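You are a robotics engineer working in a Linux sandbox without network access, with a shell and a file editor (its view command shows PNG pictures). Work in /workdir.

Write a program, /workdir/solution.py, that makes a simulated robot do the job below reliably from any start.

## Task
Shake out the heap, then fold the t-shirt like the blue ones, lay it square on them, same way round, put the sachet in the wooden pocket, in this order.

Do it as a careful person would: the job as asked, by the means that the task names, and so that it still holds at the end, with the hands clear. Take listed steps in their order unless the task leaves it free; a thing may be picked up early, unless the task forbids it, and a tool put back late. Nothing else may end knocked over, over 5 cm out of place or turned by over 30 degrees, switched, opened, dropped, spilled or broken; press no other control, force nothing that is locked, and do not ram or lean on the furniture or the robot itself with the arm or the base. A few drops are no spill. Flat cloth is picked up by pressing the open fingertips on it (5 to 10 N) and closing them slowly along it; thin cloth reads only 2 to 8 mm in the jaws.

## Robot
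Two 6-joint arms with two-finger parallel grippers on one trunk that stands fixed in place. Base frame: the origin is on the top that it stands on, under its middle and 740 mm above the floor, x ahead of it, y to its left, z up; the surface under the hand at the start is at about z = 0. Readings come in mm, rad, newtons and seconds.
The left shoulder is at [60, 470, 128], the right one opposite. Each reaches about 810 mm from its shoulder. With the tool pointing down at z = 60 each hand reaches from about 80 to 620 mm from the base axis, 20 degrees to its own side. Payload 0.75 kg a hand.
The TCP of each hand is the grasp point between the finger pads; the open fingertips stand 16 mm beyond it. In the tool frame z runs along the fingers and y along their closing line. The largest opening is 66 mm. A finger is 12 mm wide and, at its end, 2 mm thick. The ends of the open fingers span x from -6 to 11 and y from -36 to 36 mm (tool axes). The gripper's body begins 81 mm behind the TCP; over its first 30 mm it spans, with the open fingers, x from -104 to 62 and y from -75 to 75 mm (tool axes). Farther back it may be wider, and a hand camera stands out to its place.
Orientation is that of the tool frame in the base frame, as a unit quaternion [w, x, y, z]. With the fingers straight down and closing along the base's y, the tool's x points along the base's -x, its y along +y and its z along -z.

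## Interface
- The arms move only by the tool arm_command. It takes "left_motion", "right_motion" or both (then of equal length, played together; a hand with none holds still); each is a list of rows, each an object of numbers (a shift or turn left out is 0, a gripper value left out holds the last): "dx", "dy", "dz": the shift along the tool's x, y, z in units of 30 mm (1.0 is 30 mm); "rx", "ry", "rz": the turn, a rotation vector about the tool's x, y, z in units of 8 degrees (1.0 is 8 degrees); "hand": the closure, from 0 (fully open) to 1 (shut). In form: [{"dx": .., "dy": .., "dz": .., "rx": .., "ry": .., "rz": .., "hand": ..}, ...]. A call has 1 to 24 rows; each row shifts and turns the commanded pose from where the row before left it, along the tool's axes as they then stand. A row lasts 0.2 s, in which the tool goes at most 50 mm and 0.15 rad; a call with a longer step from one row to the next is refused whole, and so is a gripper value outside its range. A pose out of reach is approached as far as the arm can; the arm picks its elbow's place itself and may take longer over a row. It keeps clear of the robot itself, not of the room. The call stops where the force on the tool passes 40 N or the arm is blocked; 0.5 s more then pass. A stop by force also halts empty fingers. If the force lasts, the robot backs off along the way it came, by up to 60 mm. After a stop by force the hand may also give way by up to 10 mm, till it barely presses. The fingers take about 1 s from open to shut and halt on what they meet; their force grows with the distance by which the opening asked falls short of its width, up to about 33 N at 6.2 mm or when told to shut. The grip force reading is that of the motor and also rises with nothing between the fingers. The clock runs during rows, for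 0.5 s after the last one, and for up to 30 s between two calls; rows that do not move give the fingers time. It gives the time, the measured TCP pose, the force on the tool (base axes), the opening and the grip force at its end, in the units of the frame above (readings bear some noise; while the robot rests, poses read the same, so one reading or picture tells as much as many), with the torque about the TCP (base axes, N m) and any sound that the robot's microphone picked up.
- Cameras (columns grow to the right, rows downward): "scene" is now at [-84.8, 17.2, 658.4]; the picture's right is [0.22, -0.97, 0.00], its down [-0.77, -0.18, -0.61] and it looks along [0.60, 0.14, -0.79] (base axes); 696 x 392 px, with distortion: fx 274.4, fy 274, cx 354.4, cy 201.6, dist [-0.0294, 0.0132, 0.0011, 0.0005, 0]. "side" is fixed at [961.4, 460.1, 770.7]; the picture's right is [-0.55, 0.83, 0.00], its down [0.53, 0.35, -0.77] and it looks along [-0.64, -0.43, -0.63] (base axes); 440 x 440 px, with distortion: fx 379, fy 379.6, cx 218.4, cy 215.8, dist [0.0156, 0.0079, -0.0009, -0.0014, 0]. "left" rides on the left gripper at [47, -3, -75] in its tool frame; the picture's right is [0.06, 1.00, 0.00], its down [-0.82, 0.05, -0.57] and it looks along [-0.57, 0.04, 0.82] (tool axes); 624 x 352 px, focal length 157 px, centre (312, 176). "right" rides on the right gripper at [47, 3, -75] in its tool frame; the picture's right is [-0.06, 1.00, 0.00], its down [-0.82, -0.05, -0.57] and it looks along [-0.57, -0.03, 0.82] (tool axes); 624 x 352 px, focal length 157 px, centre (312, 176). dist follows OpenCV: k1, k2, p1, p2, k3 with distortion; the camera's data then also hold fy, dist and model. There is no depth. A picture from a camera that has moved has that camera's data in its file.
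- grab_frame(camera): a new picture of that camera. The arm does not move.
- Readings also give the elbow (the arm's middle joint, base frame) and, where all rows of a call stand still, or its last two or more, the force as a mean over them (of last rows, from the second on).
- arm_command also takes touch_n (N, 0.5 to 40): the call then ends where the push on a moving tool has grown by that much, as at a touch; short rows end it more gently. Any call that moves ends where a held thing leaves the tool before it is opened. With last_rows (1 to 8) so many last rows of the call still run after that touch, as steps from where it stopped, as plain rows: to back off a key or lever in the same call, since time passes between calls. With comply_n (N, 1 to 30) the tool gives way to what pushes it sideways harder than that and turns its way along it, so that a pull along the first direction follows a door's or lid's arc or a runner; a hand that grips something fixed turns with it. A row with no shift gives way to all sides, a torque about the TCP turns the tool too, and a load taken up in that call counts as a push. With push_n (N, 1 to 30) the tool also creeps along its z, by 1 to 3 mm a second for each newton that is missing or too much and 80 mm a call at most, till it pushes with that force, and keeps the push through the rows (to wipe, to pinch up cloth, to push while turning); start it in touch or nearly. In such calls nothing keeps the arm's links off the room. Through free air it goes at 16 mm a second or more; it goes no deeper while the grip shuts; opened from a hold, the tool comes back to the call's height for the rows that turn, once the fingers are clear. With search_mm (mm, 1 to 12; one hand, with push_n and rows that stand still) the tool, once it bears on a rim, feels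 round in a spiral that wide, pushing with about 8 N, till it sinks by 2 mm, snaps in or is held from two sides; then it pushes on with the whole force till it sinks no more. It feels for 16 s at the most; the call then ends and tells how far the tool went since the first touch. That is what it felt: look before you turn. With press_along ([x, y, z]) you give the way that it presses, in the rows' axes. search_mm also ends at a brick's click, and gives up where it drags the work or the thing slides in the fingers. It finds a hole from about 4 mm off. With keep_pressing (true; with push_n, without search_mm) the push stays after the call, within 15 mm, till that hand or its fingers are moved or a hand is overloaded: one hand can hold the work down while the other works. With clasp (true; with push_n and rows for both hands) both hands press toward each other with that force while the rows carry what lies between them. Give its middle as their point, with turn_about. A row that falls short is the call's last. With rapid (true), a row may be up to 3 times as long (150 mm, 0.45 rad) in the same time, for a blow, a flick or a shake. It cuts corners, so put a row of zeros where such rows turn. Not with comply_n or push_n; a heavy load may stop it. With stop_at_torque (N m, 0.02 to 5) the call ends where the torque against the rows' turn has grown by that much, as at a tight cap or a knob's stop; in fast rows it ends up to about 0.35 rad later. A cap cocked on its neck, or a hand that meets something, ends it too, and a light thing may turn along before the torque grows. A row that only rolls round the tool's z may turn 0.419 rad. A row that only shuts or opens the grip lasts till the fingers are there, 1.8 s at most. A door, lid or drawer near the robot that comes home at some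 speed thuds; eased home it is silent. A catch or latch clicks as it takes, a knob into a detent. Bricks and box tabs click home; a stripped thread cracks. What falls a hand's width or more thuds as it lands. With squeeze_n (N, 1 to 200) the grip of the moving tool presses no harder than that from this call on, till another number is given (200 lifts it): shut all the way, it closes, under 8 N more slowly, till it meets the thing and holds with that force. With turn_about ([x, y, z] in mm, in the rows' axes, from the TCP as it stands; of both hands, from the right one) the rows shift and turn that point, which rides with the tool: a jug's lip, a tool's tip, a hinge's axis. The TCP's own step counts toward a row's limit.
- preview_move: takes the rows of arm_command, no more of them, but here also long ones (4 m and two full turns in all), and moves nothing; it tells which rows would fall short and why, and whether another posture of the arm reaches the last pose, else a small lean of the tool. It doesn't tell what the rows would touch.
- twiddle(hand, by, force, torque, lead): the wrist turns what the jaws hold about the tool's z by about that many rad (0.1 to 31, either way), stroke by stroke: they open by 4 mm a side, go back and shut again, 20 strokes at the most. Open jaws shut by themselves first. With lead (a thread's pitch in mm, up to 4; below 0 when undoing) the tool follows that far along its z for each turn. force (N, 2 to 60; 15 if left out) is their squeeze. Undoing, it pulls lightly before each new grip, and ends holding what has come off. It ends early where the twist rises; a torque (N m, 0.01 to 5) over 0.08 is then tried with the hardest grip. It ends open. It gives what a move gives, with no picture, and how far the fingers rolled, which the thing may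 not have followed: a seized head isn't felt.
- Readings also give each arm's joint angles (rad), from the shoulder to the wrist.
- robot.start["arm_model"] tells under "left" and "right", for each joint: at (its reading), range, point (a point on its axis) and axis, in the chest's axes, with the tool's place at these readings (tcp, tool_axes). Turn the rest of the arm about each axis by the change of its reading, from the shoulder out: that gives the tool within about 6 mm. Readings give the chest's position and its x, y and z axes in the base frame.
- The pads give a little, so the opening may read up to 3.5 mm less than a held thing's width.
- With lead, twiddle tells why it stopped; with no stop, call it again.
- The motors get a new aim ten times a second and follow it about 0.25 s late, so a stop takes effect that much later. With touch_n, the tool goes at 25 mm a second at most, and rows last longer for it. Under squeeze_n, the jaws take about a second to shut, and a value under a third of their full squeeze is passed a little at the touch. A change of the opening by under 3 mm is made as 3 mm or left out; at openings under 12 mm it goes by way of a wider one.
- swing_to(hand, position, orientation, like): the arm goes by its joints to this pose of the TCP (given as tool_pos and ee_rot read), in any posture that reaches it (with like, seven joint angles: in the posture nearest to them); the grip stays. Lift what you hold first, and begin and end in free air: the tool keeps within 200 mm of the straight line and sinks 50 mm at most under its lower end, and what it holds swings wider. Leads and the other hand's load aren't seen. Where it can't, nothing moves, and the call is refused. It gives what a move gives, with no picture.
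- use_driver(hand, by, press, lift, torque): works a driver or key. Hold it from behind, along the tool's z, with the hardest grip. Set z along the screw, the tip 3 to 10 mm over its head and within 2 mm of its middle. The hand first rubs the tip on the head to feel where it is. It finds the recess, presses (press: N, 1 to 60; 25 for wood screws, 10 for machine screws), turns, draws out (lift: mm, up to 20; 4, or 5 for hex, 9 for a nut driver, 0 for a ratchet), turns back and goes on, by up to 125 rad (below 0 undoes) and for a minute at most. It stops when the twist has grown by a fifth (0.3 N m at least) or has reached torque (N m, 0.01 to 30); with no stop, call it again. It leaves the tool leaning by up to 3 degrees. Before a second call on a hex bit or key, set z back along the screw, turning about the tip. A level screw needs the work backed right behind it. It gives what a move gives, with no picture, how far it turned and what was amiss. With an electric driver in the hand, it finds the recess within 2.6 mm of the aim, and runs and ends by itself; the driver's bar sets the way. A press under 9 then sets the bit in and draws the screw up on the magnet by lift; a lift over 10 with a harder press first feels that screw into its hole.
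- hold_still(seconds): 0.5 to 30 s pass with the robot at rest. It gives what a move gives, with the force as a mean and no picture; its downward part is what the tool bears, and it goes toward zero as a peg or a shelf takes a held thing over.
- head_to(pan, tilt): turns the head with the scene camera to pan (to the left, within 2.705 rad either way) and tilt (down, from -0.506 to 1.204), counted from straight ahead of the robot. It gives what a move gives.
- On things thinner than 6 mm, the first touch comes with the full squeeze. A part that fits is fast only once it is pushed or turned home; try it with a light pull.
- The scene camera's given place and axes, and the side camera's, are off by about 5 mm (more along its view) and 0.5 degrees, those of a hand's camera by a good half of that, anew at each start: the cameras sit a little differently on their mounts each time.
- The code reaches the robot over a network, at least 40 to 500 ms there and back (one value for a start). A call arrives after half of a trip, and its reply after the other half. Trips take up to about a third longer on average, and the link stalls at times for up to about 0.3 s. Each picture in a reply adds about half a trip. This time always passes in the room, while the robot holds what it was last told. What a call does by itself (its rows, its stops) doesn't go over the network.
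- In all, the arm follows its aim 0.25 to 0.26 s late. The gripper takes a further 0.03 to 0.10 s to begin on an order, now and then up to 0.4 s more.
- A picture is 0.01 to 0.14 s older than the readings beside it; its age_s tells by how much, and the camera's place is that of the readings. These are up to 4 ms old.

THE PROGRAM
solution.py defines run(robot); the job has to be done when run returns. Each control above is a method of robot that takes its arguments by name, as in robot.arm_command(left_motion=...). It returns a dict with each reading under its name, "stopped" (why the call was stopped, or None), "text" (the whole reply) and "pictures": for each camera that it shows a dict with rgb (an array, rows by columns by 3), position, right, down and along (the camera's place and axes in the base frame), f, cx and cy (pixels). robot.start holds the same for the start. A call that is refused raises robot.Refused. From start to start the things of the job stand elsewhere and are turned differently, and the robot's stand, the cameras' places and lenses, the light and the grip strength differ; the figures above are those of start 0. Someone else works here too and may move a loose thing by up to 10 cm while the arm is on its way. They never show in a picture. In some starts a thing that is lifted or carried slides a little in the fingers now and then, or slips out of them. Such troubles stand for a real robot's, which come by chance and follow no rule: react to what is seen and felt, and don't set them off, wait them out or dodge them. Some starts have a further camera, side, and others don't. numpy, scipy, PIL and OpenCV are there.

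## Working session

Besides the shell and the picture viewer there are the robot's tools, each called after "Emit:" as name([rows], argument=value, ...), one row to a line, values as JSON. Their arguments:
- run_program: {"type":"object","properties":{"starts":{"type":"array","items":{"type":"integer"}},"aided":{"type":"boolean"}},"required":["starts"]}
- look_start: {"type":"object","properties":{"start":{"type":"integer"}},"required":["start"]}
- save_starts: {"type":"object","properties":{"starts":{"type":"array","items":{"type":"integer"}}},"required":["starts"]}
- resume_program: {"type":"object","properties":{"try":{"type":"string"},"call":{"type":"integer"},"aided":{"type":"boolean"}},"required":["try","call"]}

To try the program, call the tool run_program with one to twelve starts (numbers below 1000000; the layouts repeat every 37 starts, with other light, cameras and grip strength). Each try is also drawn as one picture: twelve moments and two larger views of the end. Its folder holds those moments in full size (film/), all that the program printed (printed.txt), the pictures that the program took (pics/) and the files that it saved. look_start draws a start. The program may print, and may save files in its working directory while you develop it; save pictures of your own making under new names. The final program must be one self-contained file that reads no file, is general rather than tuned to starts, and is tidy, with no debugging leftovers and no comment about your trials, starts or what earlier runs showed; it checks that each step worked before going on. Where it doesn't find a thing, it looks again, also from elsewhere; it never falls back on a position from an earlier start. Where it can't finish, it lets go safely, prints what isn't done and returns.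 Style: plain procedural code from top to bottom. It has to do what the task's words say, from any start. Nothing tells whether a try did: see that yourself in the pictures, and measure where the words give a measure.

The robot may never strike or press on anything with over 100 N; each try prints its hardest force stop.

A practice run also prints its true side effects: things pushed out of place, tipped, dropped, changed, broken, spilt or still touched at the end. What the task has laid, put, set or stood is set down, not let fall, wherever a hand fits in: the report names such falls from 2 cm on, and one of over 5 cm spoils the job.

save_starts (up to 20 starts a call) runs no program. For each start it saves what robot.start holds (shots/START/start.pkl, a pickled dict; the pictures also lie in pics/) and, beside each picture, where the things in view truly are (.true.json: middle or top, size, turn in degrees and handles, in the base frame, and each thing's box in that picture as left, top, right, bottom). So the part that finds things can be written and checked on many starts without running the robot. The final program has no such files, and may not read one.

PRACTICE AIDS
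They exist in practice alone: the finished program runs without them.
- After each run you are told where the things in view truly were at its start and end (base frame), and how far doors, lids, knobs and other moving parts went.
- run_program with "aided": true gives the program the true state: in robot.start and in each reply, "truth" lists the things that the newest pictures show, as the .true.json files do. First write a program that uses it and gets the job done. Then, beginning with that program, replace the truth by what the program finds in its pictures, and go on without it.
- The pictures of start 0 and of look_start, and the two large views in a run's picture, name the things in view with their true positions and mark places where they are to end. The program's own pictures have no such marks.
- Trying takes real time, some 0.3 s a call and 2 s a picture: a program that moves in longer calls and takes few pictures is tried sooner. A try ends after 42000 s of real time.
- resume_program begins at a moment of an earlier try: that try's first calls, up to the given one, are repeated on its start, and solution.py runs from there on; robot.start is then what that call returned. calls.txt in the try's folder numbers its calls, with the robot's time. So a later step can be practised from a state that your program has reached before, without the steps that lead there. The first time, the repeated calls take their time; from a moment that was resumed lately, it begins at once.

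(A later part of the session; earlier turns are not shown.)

```bash
cd /workdir && ls dev && wc -l dev/*.py && cat dev/mk.sh && cat dev/lib.py
```

```text
base2.py
base3.py
cm.py
col.py
crop.py
dry.py
dry2.py
e1.py
e2.py
e3.py
eb.py
fake.py
fin.py
job_s.py
layouts.py
lib.py
mk.sh
mont.py
overview.py
run007.py
runner.py
t1.py
t2.py
t3.py
t4.py
t5.py
task.py
task2.py
task3.py
tv.py
vision.py
vision2.py
zoom.py
   251 dev/base2.py
   116 dev/base3.py
    12 dev/cm.py
    26 dev/col.py
    14 dev/crop.py
    22 dev/dry.py
    10 dev/dry2.py
    21 dev/e1.py
    46 dev/e2.py
    97 dev/e3.py
    34 dev/eb.py
    34 dev/fake.py
    12 dev/fin.py
    10 dev/job_s.py
     4 dev/layouts.py
   117 dev/lib.py
    10 dev/mont.py
    15 dev/overview.py
    26 dev/run007.py
     4 dev/runner.py
    13 dev/t1.py
    15 dev/t2.py
    15 dev/t3.py
    14 dev/t4.py
    15 dev/t5.py
   189 dev/task.py
   284 dev/task2.py
   208 dev/task3.py
    24 dev/tv.py
   155 dev/vision.py
   135 dev/vision2.py
    12 dev/zoom.py
  1960 total
#!/bin/bash
cat /workdir/dev/lib.py "$@" > /workdir/solution.py; python3 -m py_compile /workdir/solution.py && date
import numpy as np, cv2, time
from scipy.spatial.transform import Rotation as Rot
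HANDS=('left','right')
S={'cmd':{}, 'grip':{'left':0.,'right':0.}, 'r':None, 'n':0}
def log(*a):
    with open('log.txt','a') as f: print(*a,file=f)
def A(*a): return np.array(a,float)
def unit(v): v=np.asarray(v,float); return v/max(np.linalg.norm(v),1e-9)
def rot(q): return Rot.from_quat([q[1],q[2],q[3],q[0]]).as_matrix()
def quat(R): q=Rot.from_matrix(R).as_quat(); return [float(q[3]),float(q[0]),float(q[1]),float(q[2])]
def rv(R): return Rot.from_matrix(R).as_rotvec()
def ex(v): return Rot.from_rotvec(v).as_matrix()
def pose(h): r=S['r']; return np.array(r[h+'_tool_pos'],float), rot(r[h+'_ee_rot'])
def shoulder(h): return A(60,470 if h=='left' else -470,128)
def frame(z,y):
    z=unit(z); y=unit(np.asarray(y,float)-z*np.dot(y,z)); return np.column_stack([np.cross(y,z),y,z])
def ori(yaw,tilt=0.):
    """heading yaw (deg) of the hand; tilt (deg) from straight down toward that heading"""
    a,t=np.radians(yaw),np.radians(tilt)
    return frame(A(np.cos(a)*np.sin(t),np.sin(a)*np.sin(t),-np.cos(t)),A(-np.sin(a),np.cos(a),0))
def radial(h,p): d=np.asarray(p)[:2]-shoulder(h)[:2]; return np.degrees(np.arctan2(d[1],d[0]))
def ik(h,p,R):
    w=np.asarray(p)-200*R[:,2]-shoulder(h)
    az=np.arctan2(w[1],w[0]); rr=np.hypot(w[0],w[1]); d=np.hypot(rr,w[2])
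    c=(d*d-305.9**2-300**2)/(2*305.9*300)
    if abs(c)>1: return None
    e=np.arccos(c); a=np.arctan2(rr,w[2])-np.arctan2(300*np.sin(e),305.9+300*np.cos(e))
    f=a+e; u=A(np.cos(az),np.sin(az),0); side=A(-np.sin(az),np.cos(az),0)
    fz=u*np.sin(f)+A(0,0,np.cos(f)); fx=np.cross(side,fz)
    M=np.column_stack([fx,side,fz]).T@R
    q5=np.arccos(np.clip(M[2,2],-1,1)); q4=np.arctan2(M[1,2],M[0,2]); q6=np.arctan2(M[2,1],-M[2,0])
    return A(az,a-0.197,e+0.197,q4,q5,q6)
def ok(h,p,R):
    q=ik(h,p,R)
    return q is not None and -1.7<q[1]<1.17 and 0.72<q[2]<2.9 and abs(q[3])<2.8 and 0.15<q[4]<2.12 and abs(q[5])<2.95
def begin(robot):
    S['robot']=robot; S['r']=robot.start
    for h in HANDS: S['cmd'][h]=pose(h); S['grip'][h]=0. if robot.start[h+'_gripper_width']>60 else (1. if robot.start[h+'_gripper_width']<15 else 1-robot.start[h+'_gripper_width']/66)
def truth(name='yellow t-shirt'):
    for t in S['r'].get('truth',[]) or []:
        if t['name']==name: return t
def show(tag,hands=HANDS):
    r=S['r']; s=f"[{tag}] t={r['time_s']} stop={r['stopped']}"
    for h in hands:
        p,R=pose(h); c,C=S['cmd'][h]
        s+=f"\n    {h[0]} p={np.round(p,1)} err={np.round(p-c,1)} ang={np.round(np.degrees(rv(R@C.T)),1)} F={r[h+'_force']} w={r[h+'_gripper_width']} g={r[h+'_grip_force']}"
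    log(s)
def play(paths,**opt):
    n=max(len(v) for v in paths.values())
    for i0 in range(0,n,24):
        rows={}
        for h,path in paths.items():
            path=path+[path[-1]]*(n-len(path))
            p0,R0=S['cmd'][h]; out=[]
            for p,R,g in path[i0:i0+24]:
                d=R0.T@(p-p0)/30; w=np.degrees(rv(R0.T@R))/8
                out.append(dict(dx=float(d[0]),dy=float(d[1]),dz=float(d[2]),rx=float(w[0]),ry=float(w[1]),rz=float(w[2]),hand=float(g)))
                p0,R0=np.array(p,float),R
            rows[h+'_motion']=out; S['cmd'][h]=(p0,R0); S['grip'][h]=g
        fast=any(np.linalg.norm([r['dx'],r['dy'],r['dz']])*30>49.5 or np.radians(np.linalg.norm([r['rx'],r['ry'],r['rz']])*8)>0.148 for v in rows.values() for r in v)
        S['r']=S['robot'].arm_command(**rows,**opt,**({'rapid':True} if fast else {}))
        short=[l for l in S['r']['text'].splitlines() if 'out of reach' in l]
        if S['r']['stopped'] or short:
            log('   STOPPED',S['r']['stopped'],short)
            for h in paths: S['cmd'][h]=pose(h)
            return False
    return True
def seg(a,b,n):
    w=rv(a[1].T@b[1])
    return [(a[0]+(b[0]-a[0])*k/n,a[1]@ex(w*k/n),b[2]) for k in range(1,n+1)]
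def route(ways,step=45.,turn=0.14):
    """ways: hand -> list of (p,R,grip) (None keeps); both lists equally long"""
    cur={h:(*S['cmd'][h],S['grip'][h]) for h in ways}; paths={h:[] for h in ways}
    for i in range(len(next(iter(ways.values())))):
        nxt={}; pace=999.
        for h in ways:
            w=list(ways[h][i])+[None]*4
            pace=min(pace,w[3] or step)
            nxt[h]=tuple(c if x is None else (np.array(x,float) if k<2 else x) for k,(c,x) in enumerate(zip(cur[h],w)))
            if not ok(h,*nxt[h][:2]): log('   unreachable?',h,np.round(nxt[h][0]),ik(h,*nxt[h][:2]))
        n=max(1,*[int(np.ceil(max(np.linalg.norm(nxt[h][0]-cur[h][0])/pace,np.linalg.norm(rv(cur[h][1].T@nxt[h][1]))/(turn*max(1,pace/50))))) for h in ways])
        for h in ways: paths[h]+=seg(cur[h],nxt[h],n)
        cur=nxt
    return paths
def go(step=45.,turn=0.14,opt={},**ways):
    return play(route({h:(w if isinstance(w,list) else [w]) for h,w in ways.items()},step,turn),**opt)
def grip(g,hands,n=1,**opt):
    paths={}
    for h in hands:
        g0=S['grip'][h]; paths[h]=[(*S['cmd'][h],g0+(g-g0)*k/n) for k in range(1,n+1)]
    return play(paths,**opt)
def snap(*cams):
    out=[]
    for c in cams:
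        r=S['robot'].grab_frame(camera=c); out.append(r['pictures'][c])
        if 'truth' in r: S['r']['truth']=r['truth']
    return out[0] if len(out)==1 else out
def head(pan,tilt): S['r']=S['robot'].head_to(pan=pan,tilt=tilt)
def project(cam,P):
    P=np.asarray(P,float)-cam['position']
    x,y,z=P@cam['right'],P@cam['down'],P@cam['along']; x,y=x/z,y/z
    k1,k2,p1,p2,k3=cam.get('dist',[0]*5); r2=x*x+y*y; g=1+r2*(k1+r2*(k2+r2*k3))
    return np.stack([cam['cx']+cam['f']*(x*g+2*p1*x*y+p2*(r2+2*x*x)),cam['cy']+cam.get('fy',cam['f'])*(y*g+p1*(r2+2*y*y)+2*p2*x*y)],-1)
def rays(cam,uv):
    K=A([cam['f'],0,cam['cx']],[0,cam.get('fy',cam['f']),cam['cy']],[0,0,1])
    n=cv2.undistortPoints(np.asarray(uv,float).reshape(-1,1,2),K,np.array(cam.get('dist',[0.]*5),float)).reshape(-1,2)
    return n[:,:1]*cam['right']+n[:,1:]*cam['down']+cam['along']
def onplane(cam,uv,z=0.):
    d=rays(cam,uv); return cam['position']+d*((z-cam['position'][2])/d[:,2:])
def top(cam,z=0.,x=(-100,700),y=(-550,550),mm=2.):
    X,Y=np.meshgrid(np.arange(x[1],x[0],-mm),np.arange(y[1],y[0],-mm),indexing='ij')
    uv=project(cam,np.stack([X,Y,np.full_like(X,z)],-1)).astype(np.float32)
    return cv2.remap(cam['rgb'],uv[...,0],uv[...,1],cv2.INTER_CUBIC)

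def tcp(tip,R): return np.asarray(tip,float)-16*R[:,2]
def tip(h): p,R=pose(h); return p+16*R[:,2]
def at(xy,z,R,g=None,pace=None): return (tcp(A(xy[0],xy[1],z),R),R,g,pace)
```

```bash
cd /workdir && cat dev/vision.py
```

```text
from scipy import ndimage, optimize
CELL=2.0
ORIGIN=A(-100,-700)
GRID=np.stack(np.meshgrid(np.arange(-100,880,CELL),np.arange(-700,700,CELL)),-1)
PILE=A(229,189); PILE_TOP=50.; BOARD=A(340,230); POCKET=129.; PILE_AHEAD=177.
SHIRT_LENGTH,SHIRT_HALF=425.,158.
def perp(v): return A(-v[1],v[0])
def heading(v): return float(np.degrees(np.arctan2(v[1],v[0])))
def along(deg): return A(np.cos(np.radians(deg)),np.sin(np.radians(deg)))
def lift(xy,z): xy=np.asarray(xy,float); return np.concatenate([xy[...,:2],np.full(xy.shape[:-1]+(1,),float(z))],-1)
def cells(P): return (np.asarray(P,float)[...,:2]-ORIGIN)/CELL
def sample(img,P):
    c=cells(P); return ndimage.map_coordinates(img.astype(np.float32),[c[...,1],c[...,0]],order=1)
def disc(mm): n=2*int(round(mm/CELL))+1; return cv2.getStructuringElement(cv2.MORPH_ELLIPSE,(n,n))
def grown(mask,mm): return cv2.dilate(mask.astype(np.uint8),disc(mm))>0
def solid_part(mask,mm): return cv2.morphologyEx(mask.astype(np.uint8),cv2.MORPH_OPEN,disc(mm))>0
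def plan_view(cam,z):
    P=lift(GRID,z); uv=project(cam,P).astype(np.float32)
    d=P-cam['position']; uv[d@cam['along']<0.3*np.linalg.norm(d,axis=-1)]=-9
    return cv2.remap(cv2.GaussianBlur(cam['rgb'].astype(np.float32),(0,0),0.6),uv[...,0],uv[...,1],cv2.INTER_LINEAR)
def table_grey(cam):
    if 'grey' not in cam:
        px=plan_view(cam,0)[(np.abs(GRID[...,0]-300)<220)&(np.abs(GRID[...,1])<520)]
        px=px[(px.min(1)>45)&(px.max(1)<1.35*px.min(1))]
        cam['grey']=np.median(px[px[:,1]>=np.percentile(px[:,1],35)],0) if len(px)>200 else A(150,150,145)
    return cam['grey']
def colours(cam,z):
    l=np.log(plan_view(cam,z)/table_grey(cam)+0.02)
    a,b,v=l[...,0]-l[...,1],l[...,1]-l[...,2],np.exp(l.max(-1))
    lit=v>0.16
    return {'yellow':lit&(b>0.24)&(b>2.15*a),
            'wood':(v>0.3)&(a>0.07)&(b>0.08)&(b<=2.15*a),
            'blue':(v>0.3)&(a<-0.075)&(a+b<-0.17),
            'purple':lit&(a>0.05)&(b<-0.07)&(a-b>0.17),
            'grey':(v>0.33)&(np.abs(a+0.01)<0.1)&(np.abs(b)<0.17),
            'seen':~grown(v<=0.03,4),'light':v,'red':lit&(a>0.42)&(b<1.2*a)}
def blob(mask,least=400.,close=3):
    m=cv2.morphologyEx(mask.astype(np.uint8),cv2.MORPH_CLOSE,disc(close))
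    m=cv2.morphologyEx(m,cv2.MORPH_OPEN,disc(4))
    lab,n=ndimage.label(m)
    if n==0: return None
    size=np.bincount(lab.ravel())[1:]
    return ndimage.binary_fill_holes(lab==1+size.argmax()) if size.max()*CELL**2>=least else None
def outline(mask,step=3.):
    c=max(cv2.findContours(mask.astype(np.uint8),cv2.RETR_EXTERNAL,cv2.CHAIN_APPROX_NONE)[0],key=len)[:,0]*CELL+ORIGIN
    if cv2.contourArea(c.astype(np.float32),True)<0: c=c[::-1]
    c=ndimage.gaussian_filter1d(c,1.2,axis=0,mode='wrap'); c=np.vstack([c,c[:1]])
    s=np.r_[0,np.cumsum(np.linalg.norm(np.diff(c,axis=0),axis=1))]; t=np.arange(0,s[-1],step)
    return np.c_[np.interp(t,s,c[:,0]),np.interp(t,s,c[:,1])]
def find_table(cam):
    c=colours(cam,0)
    arms=(GRID[...,0]<240)&(np.abs(GRID[...,1])>380)
    m=cv2.morphologyEx(((c['grey']|c['yellow'])&~arms).astype(np.uint8),cv2.MORPH_CLOSE,disc(4))
    m=blob(cv2.morphologyEx(m,cv2.MORPH_OPEN,disc(20)))
    hull=cv2.convexHull(cells(outline(m)).round().astype(np.int32))
    return cv2.fillConvexPoly(np.zeros(m.shape,np.uint8),hull,1)>0
def signed_distance(mask):
    return (ndimage.distance_transform_edt(~mask)-ndimage.distance_transform_edt(mask)+np.where(mask,0.5,-0.5))*CELL
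def place(P,x): return x[:2]+P[...,:1]*along(x[2])+P[...,1:2]*perp(along(x[2]))
def shadow(cam,P,z):
    """where points P appear on the level z"""
    o=cam['position']; return (o+(P-o)*((z-o[2])/(P[...,2:]-o[2])))[...,:2]
def fit_solid(cam,edge,z,solid,guesses,spread=3.):
    """pose (x, y, heading) at which the outline of a convex solid, drawn on level z, runs through the points of edge"""
    def misfit(x):
        h=shadow(cam,np.c_[place(solid,x),solid[:,2]],z); h=h[cv2.convexHull(h.astype(np.float32),returnPoints=False)[:,0]]
        n=np.roll(h,-1,0)-h; n=np.c_[n[:,1],-n[:,0]]/np.linalg.norm(n,axis=1)[:,None]
        return (edge@n.T-(h*n).sum(1)).max(1)
    best=min((optimize.least_squares(misfit,g,loss='cauchy',f_scale=spread,max_nfev=30) for g in guesses),key=lambda r:r.cost)
    return best.x,float(np.median(np.abs(best.fun)))
def free_edge(mask,hidden,gap=7):
    """the points of a mask's outline that do not border on what may hide more of it"""
    edge=outline(mask); return edge[sample(grown(hidden,gap),edge)<0.5]
def block(half,z0,z1): return np.array([[a*half[0],b*half[1],z] for a in(-1,1) for b in(-1,1) for z in(z0,z1)],float)
def folded_solid(z0,z1):
    rim=[(110,78),(100,89),(-88,90),(-112,48)]
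    return np.array([[a,s*b,z] for a,b in rim for s in(-1,1) for z in(z0,z1)],float)
def find_sachet(cam,room):
    c=colours(cam,11); m=blob(c['purple']&c['seen']&room,700,close=9)
    edge=[] if m is None else free_edge(m,~c['seen'],3)
    if len(edge)<25: return None
    x,err=fit_solid(cam,edge,11,block((31,20),4,19),[A(*GRID[m].mean(0),a) for a in(0,45,90,135)])
    return x if err<4 else None
def find_board(cam,near=None):
    """pose of the board: the middle of its pocket and the heading from there to the pile"""
    c=colours(cam,4); wood=c['wood']&c['seen']
    if near is None:
        blue=blob(c['blue']&grown(S['table'],60),15000)
        if blue is None: return None
        mid=GRID[blue].mean(0); wood=blob(wood&grown(S['table'],6)&(np.linalg.norm(GRID-mid,axis=-1)<300),3500,5)
        if wood is None: return None
        pocket=GRID[np.unravel_index(signed_distance(wood).argmin(),wood.shape)]; near=A(*pocket,heading(mid-pocket))
    else: wood=blob(wood&(np.linalg.norm(GRID-place(A(70,0),near),axis=-1)<290)&grown(S['table'],6),3000,5)
    if wood is None: return None
    edge=free_edge(wood,solid_part(c['blue']|c['yellow']|c['purple'],5)|~c['seen'])
    edge=edge[sample(grown(solid_part(c['grey'],3),10),edge)>0.5]
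    if len(edge)<40: return None
    x,err=fit_solid(cam,edge,4,block(BOARD/2,0,6)+A(POCKET,0,0),[near+A(0,0,a) for a in(-15,0,15)],2.)
    return x if err<3 and abs(x[2]-near[2])<40 else None
def pile_on(board): return A(*place(A(PILE_AHEAD,-2),board),board[2])
def find_pile(cam,board):
    """pose of the pile: its middle and the heading from its collar to its far end"""
    guess=pile_on(board); c=colours(cam,42)
    blue=blob(c['blue']&(np.linalg.norm(GRID-guess[:2],axis=-1)<230),25000)
    if blue is None: return guess
    x,err=fit_solid(cam,free_edge(blue,~c['seen']),42,folded_solid(40,43),[guess])
    return x if err<4 and np.linalg.norm(x[:2]-guess[:2])>20 else guess
def find_shirt(cam,table,z=4):
    c=colours(cam,z); room=cv2.dilate(table.astype(np.uint8),disc(10))>0
    y=c['yellow']&room
    return blob(y|(c['red']&(cv2.dilate(y.astype(np.uint8),disc(8))>0)&table&~c['wood']),8000)
def to_frame(P,x): return (np.asarray(P,float)[...,:2]-x[:2])@np.column_stack([along(x[2]),perp(along(x[2]))])
def far_ends(cam,shirt):
    """the two ends of the heap, the left one first"""
    edge=outline(shirt,4.); view=unit(edge.mean(0)-cam['position'][:2])
    d=edge[:,None]-edge[None]
    length=np.hypot(0.8*d@view,d@perp(view))*(d[...,1]>0.7*np.abs(d[...,0]))
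    i,j=np.unravel_index(length.argmax(),length.shape)
    return edge[i],edge[j]
def corners(edge,arm=11):
    back,ahead=np.roll(edge,arm,0)-edge,np.roll(edge,-arm,0)-edge
    angle=np.degrees(np.arctan2(ahead[:,0]*back[:,1]-ahead[:,1]*back[:,0],(ahead*back).sum(1)))%360
    return np.flatnonzero((angle==ndimage.minimum_filter1d(angle,arm,mode='wrap'))&(angle<140))
def find_hem(shirt):
    """(misfit, corner a, corner b); the shirt lies to the left of the way from a to b"""
    edge=outline(shirt); n=len(edge); best=None; idx=corners(edge)
    for i in idx:
        for j in idx:
            a,b=edge[i],edge[j]; width=np.linalg.norm(b-a); k=(j-i)%n
            if not 215<width<350 or 3*k>1.45*width: continue
            t=(b-a)/width; u=perp(t)
            bow=np.abs((np.roll(edge,-i,0)[:k]-a)@u).mean()
            s=np.arange(5,45)
            lean=sum(np.abs((edge[(m+d*s)%n]-edge[m])@t).mean() for m,d in((i,-1),(j,1)))
            misfit=abs(width-2*SHIRT_HALF+4)/20+bow/5+lean/16
            if best is None or misfit<best[0]: best=(misfit,a,b)
    return best
def side_line(P,lo,hi,sign):
    """outermost edge on one side between lo and hi along the shirt, as (offset, slope) and its roughness"""
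    us=np.arange(lo,hi,8.); vs=[]
    for u in us:
        near=P[np.abs(P[:,0]-u)<4,1]*sign; vs.append(near.max()*sign if len(near) else 0.)
    fit=optimize.least_squares(lambda c:c[0]+c[1]*us-vs,[np.median(vs),0],loss='soft_l1',f_scale=2.,x_scale=[1,0.01])
    return fit.x,float(np.abs(fit.fun).mean())
def measure_flat(shirt):
    hem=find_hem(shirt)
    if hem is None: return None
    edge=outline(shirt); x=A(*(hem[1]+hem[2])/2,heading(perp(hem[2]-hem[1])))
    for _ in range(2):
        P=to_frame(edge,x); (l,_),(r,_)=side_line(P,25,215,1),side_line(P,25,215,-1)
        x=A(*place(A(0,(l[0]+r[0])/2),x),x[2]+np.degrees(np.arctan((l[1]+r[1])/2)))
    P=to_frame(edge,x); width=l[0]-r[0]+120*(l[1]-r[1])
    body=np.array([(u,v) for u in range(15,400,6) for v in range(-140,141,7) if u<400-0.4*max(abs(v)-55,0)],float)
    return {'frame':x,'width':width,'length':P[np.abs(P[:,1])<80,0].max(),'cover':float(sample(shirt,place(body,x)).mean()),
            'area':shirt.sum()*CELL**2,'hem':hem[0],'span':(P[:,1].min(),P[:,1].max())}
```

```bash
cd /workdir && cat dev/base3.py
```

```text
SIDE={'left':1,'right':-1}
FAST=95.
HALF=94.
V={}
def tr():
    t=truth()
    if t: log('   truth top',t['top_z'],'own',t['own_corners'],'neck',t['neck'],'open',t['lies_open'],'corners',t['corners'])
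def closure(mm): return 1-mm/66
def tipped(R,toward,tilt): return ex(lift(perp(along(toward)),0)*-np.radians(tilt))@R
def reach(h,points,head,least=0,toward=None,most=56):
    """hand with that heading, tilted no more than it takes to reach all the points"""
    for tilt in np.arange(least,most+1,2.):
        R=tipped(ori(head),head if toward is None else toward,tilt)
        if all(ok(h,tcp(p,R),R) for p in points): return R
    log('   no reach',h,np.round(points)); return R
def aloft(h,xy,z,least,pace=None):
    return at(xy,z,reach(h,[lift(xy,z)],radial(h,xy),least,most=88),None,pace)
def within(h,p,R):
    """R, or R tilted away from the shoulder until the fingertips reach p"""
    for tilt in np.arange(0,60,2.):
        Q=tipped(R,radial(h,p),tilt)
        if ok(h,tcp(p,Q),Q): return Q
    return R
def way(h,xy,z,R,grip=None,pace=None): return at(xy,z,within(h,lift(xy,z),R),grip,pace)
def aim(h): p,R=S['cmd'][h]; return p+16*R[:,2],R
def park_pose(h): return at((200,420*SIDE[h]),265,ori(-25*SIDE[h],20),None,FAST)
def raised(h,z,pace=None): p,R=aim(h); return way(h,p,max(p[2],z),R,None,pace)
def look():
    cam=snap('scene'); return cam,find_shirt(cam,S['table'])
def hand_view(h,z):
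    """picture of a hand's camera with its own fingers blacked out, as colour maps on level z"""
    cam=snap(h); v,u=np.indices(cam['rgb'].shape[:2])
    gap=0.77*S['r'][h+'_gripper_width']-9+0.25*(v-143)
    cam['rgb']=cam['rgb']*((v<134)|((np.abs(u-cam['cx'])<gap)&(v<260)))[...,None]
    return cam if z is None else colours(cam,z)
def match_view(h,c,shirt,target):
    """where this hand finds the shirt, less where the scene camera found it"""
    prior=S['bias'][h]; i,j=cells(target+prior).round().astype(int); n,m=55,14
    cut=lambda img,r:np.pad(img.astype(np.float32),r)[j:j+2*r+1,i:i+2*r+1]
    k=(np.arange(-n,n+1)*CELL)**2
    weight=cut(c['seen'],n)*np.exp(-(k[:,None]+k)/(2*50.**2)).astype(np.float32)
    mine=cut(c['yellow'],n); i,j=cells(target).round().astype(int)
    miss=cv2.matchTemplate(cut(shirt,n+m),weight*(1-2*mine),cv2.TM_CCORR)+(weight*mine).sum()
    k=(np.arange(-m,m+1)*CELL)**2
    dy,dx=np.unravel_index((miss+0.12*(k[:,None]+k)).argmin(),miss.shape)
    found=prior-A(dx-m,dy-m)*CELL
    log('   match',h,np.round(found,1),'miss',round(float(miss[dy,dx])),'of',round(float(weight.sum())))
    return found
def edge_along(c,p,out,span):
    """how far from p the yellow ends on the line along out"""
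    s=np.arange(-span,span,1.); P=p+s[:,None]*out
    y,seen=(np.mean([sample(c[n],P+k*perp(out)) for k in(-4,0,4)],0) for n in('yellow','seen'))
    score=np.cumsum((y-0.5)*seen); i=score.argmax()
    return s[i] if score[i]>1.5 and score[i]-score[-1]>1.5 else None
def hold(h,edge,out,bite,gap=8.,tilt=0.,**more):
    """plan of a pinch across an edge: one fingertip that far in on the cloth, the other just outside"""
    head=max((heading(perp(out)),heading(-perp(out))),key=lambda a:along(a)@along(0.7*radial(h,edge)))
    return dict(edge=edge,out=out,bite=bite,gap=gap,R=reach(h,[lift(edge,-5),lift(edge,45)],head,tilt),**more)
def middle(g,edge): return edge+g['out']*(g['gap']-g['bite'])/2
def holding(hands): return all(S['r'][h+'_gripper_width']>0.7 for h in hands)
def hover(T,G,z):
    ways={}
    for h,g in G.items():
        c=closure(g['bite']+g['gap'])
        ways[h]=[way(h,T[h]-0.15*(T[h]-aim(h)[0][:2]),z+55,g['R'],c,FAST),way(h,T[h],z,g['R'],c)]
    return go(**ways)
def press_shut(T,G,surface=3.):
    go(**{h:at(T[h],surface+13,G[h]['R'],None,22) for h in G})
    depth={h:np.linalg.norm(T[h]-shoulder(h)[:2])/75 for h in G}
    off={h:np.clip(tip(h)[:2]-T[h],-6,6)+1.5*along(radial(h,T[h])) for h in G}
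    go(**{h:at(T[h]-off[h],surface-depth[h],G[h]['R'],None,12) for h in G}); show('down',G)
    paths={}
    for h,g in G.items():
        p,R=S['cmd'][h]; p=p-A(0,0,np.clip((V.get('F',7)-S['r'][h+'_force'][2])*depth[h]/5,-6,10))
        shift=-lift(g['out'],0)*g.get('follow',0.35)*(g['bite']+g['gap'])
        paths[h]=[(p,R,S['grip'][h])]+[(p+shift*k,R,1.) for k in(0,0.3,0.65,1,1,1)]
        paths[h][1]=(p+0.05*shift,R,1.)
    play(paths,squeeze_n=30)
    if any(S['r'][h+'_grip_force']<8 and S['r'][h+'_gripper_width']>5 for h in G): grip(1.,G)
    show('pinch',G)
    return holding(G)
def pinch(shirt,G,surface=3.,z=3.,top=0.):
    hover({h:middle(g,g['edge'])+S['bias'][h] for h,g in G.items()},G,surface+top+36); T={}
    for h,g in G.items():
        c=hand_view(h,z); S['bias'][h]=match_view(h,c,shirt,g['edge']); e=g['edge']+S['bias'][h]; d=[None,None]
        if 'side' in g:
            d[0]=edge_along(c,e-g['out']*g['bite']*0.8+g['side']*g['inset'],g['side'],16); e=e+g['side']*(d[0] or 0)
        if not g.get('blind'):
            d[1]=edge_along(c,e,g['out'],16); e=e+g['out']*(d[1] or 0)
        log('   side, edge',d); g['found']=e-S['bias'][h]; T[h]=middle(g,e)
    held=press_shut(T,G,surface)
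    if V.get('pics'): snap(*G)
    if not held: log('   MISSED')
    return held
def let_go(hands,opening=24,sweep=None):
    paths={h:[(*S['cmd'][h],closure(opening))] for h in hands}; ways={}
    for h in hands:
        S['grip'][h]=closure(opening); p,R=aim(h); q=p[:2]+(sweep[h] if sweep else 0)
        ways[h]=[way(h,q,p[2]+8,R,None,14),way(h,q,p[2]+45,R,None,30),way(h,q+25*along(radial(h,q)+180),max(125,p[2]+45),R,None,FAST),park_pose(h)]
    rest=route(ways)
    return play({h:paths[h]+rest[h] for h in hands})
def shake(times,drop=80):
    paths={}
    for h in HANDS:
        p,R=S['cmd'][h]; low=p-A(0,0,drop); paths[h]=[(low,R,1.),(low,R,1.),(p,R,1.),(p,R,1.)]*times
    return paths
def spot(x,h,u,v): return place(A(u,v*SIDE[h]),x)
def rim(shirt,x,h): return to_frame(outline(shirt,2.),x)*[1,SIDE[h]]
def width_at(P,u): return P[np.abs(P[:,0]-u)<5,1].max()
def outward(x,h): return perp(along(x[2]))*SIDE[h]
def measure_strip(shirt,x):
    edge=outline(shirt)
    P=to_frame(edge,x); (l,el),(r,er)=side_line(P,20,385,1),side_line(P,20,385,-1)
    x=A(*place(A(0,(l[0]+r[0])/2),x),x[2]+np.degrees(np.arctan((l[1]+r[1])/2)))
    P=to_frame(edge,x); log('strip',[(u,round(width_at(P,u)),round(width_at(P*[1,-1],u))) for u in range(20,400,60)],'ext',np.round(P.min(0)),np.round(P.max(0)))
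    return x,P
```

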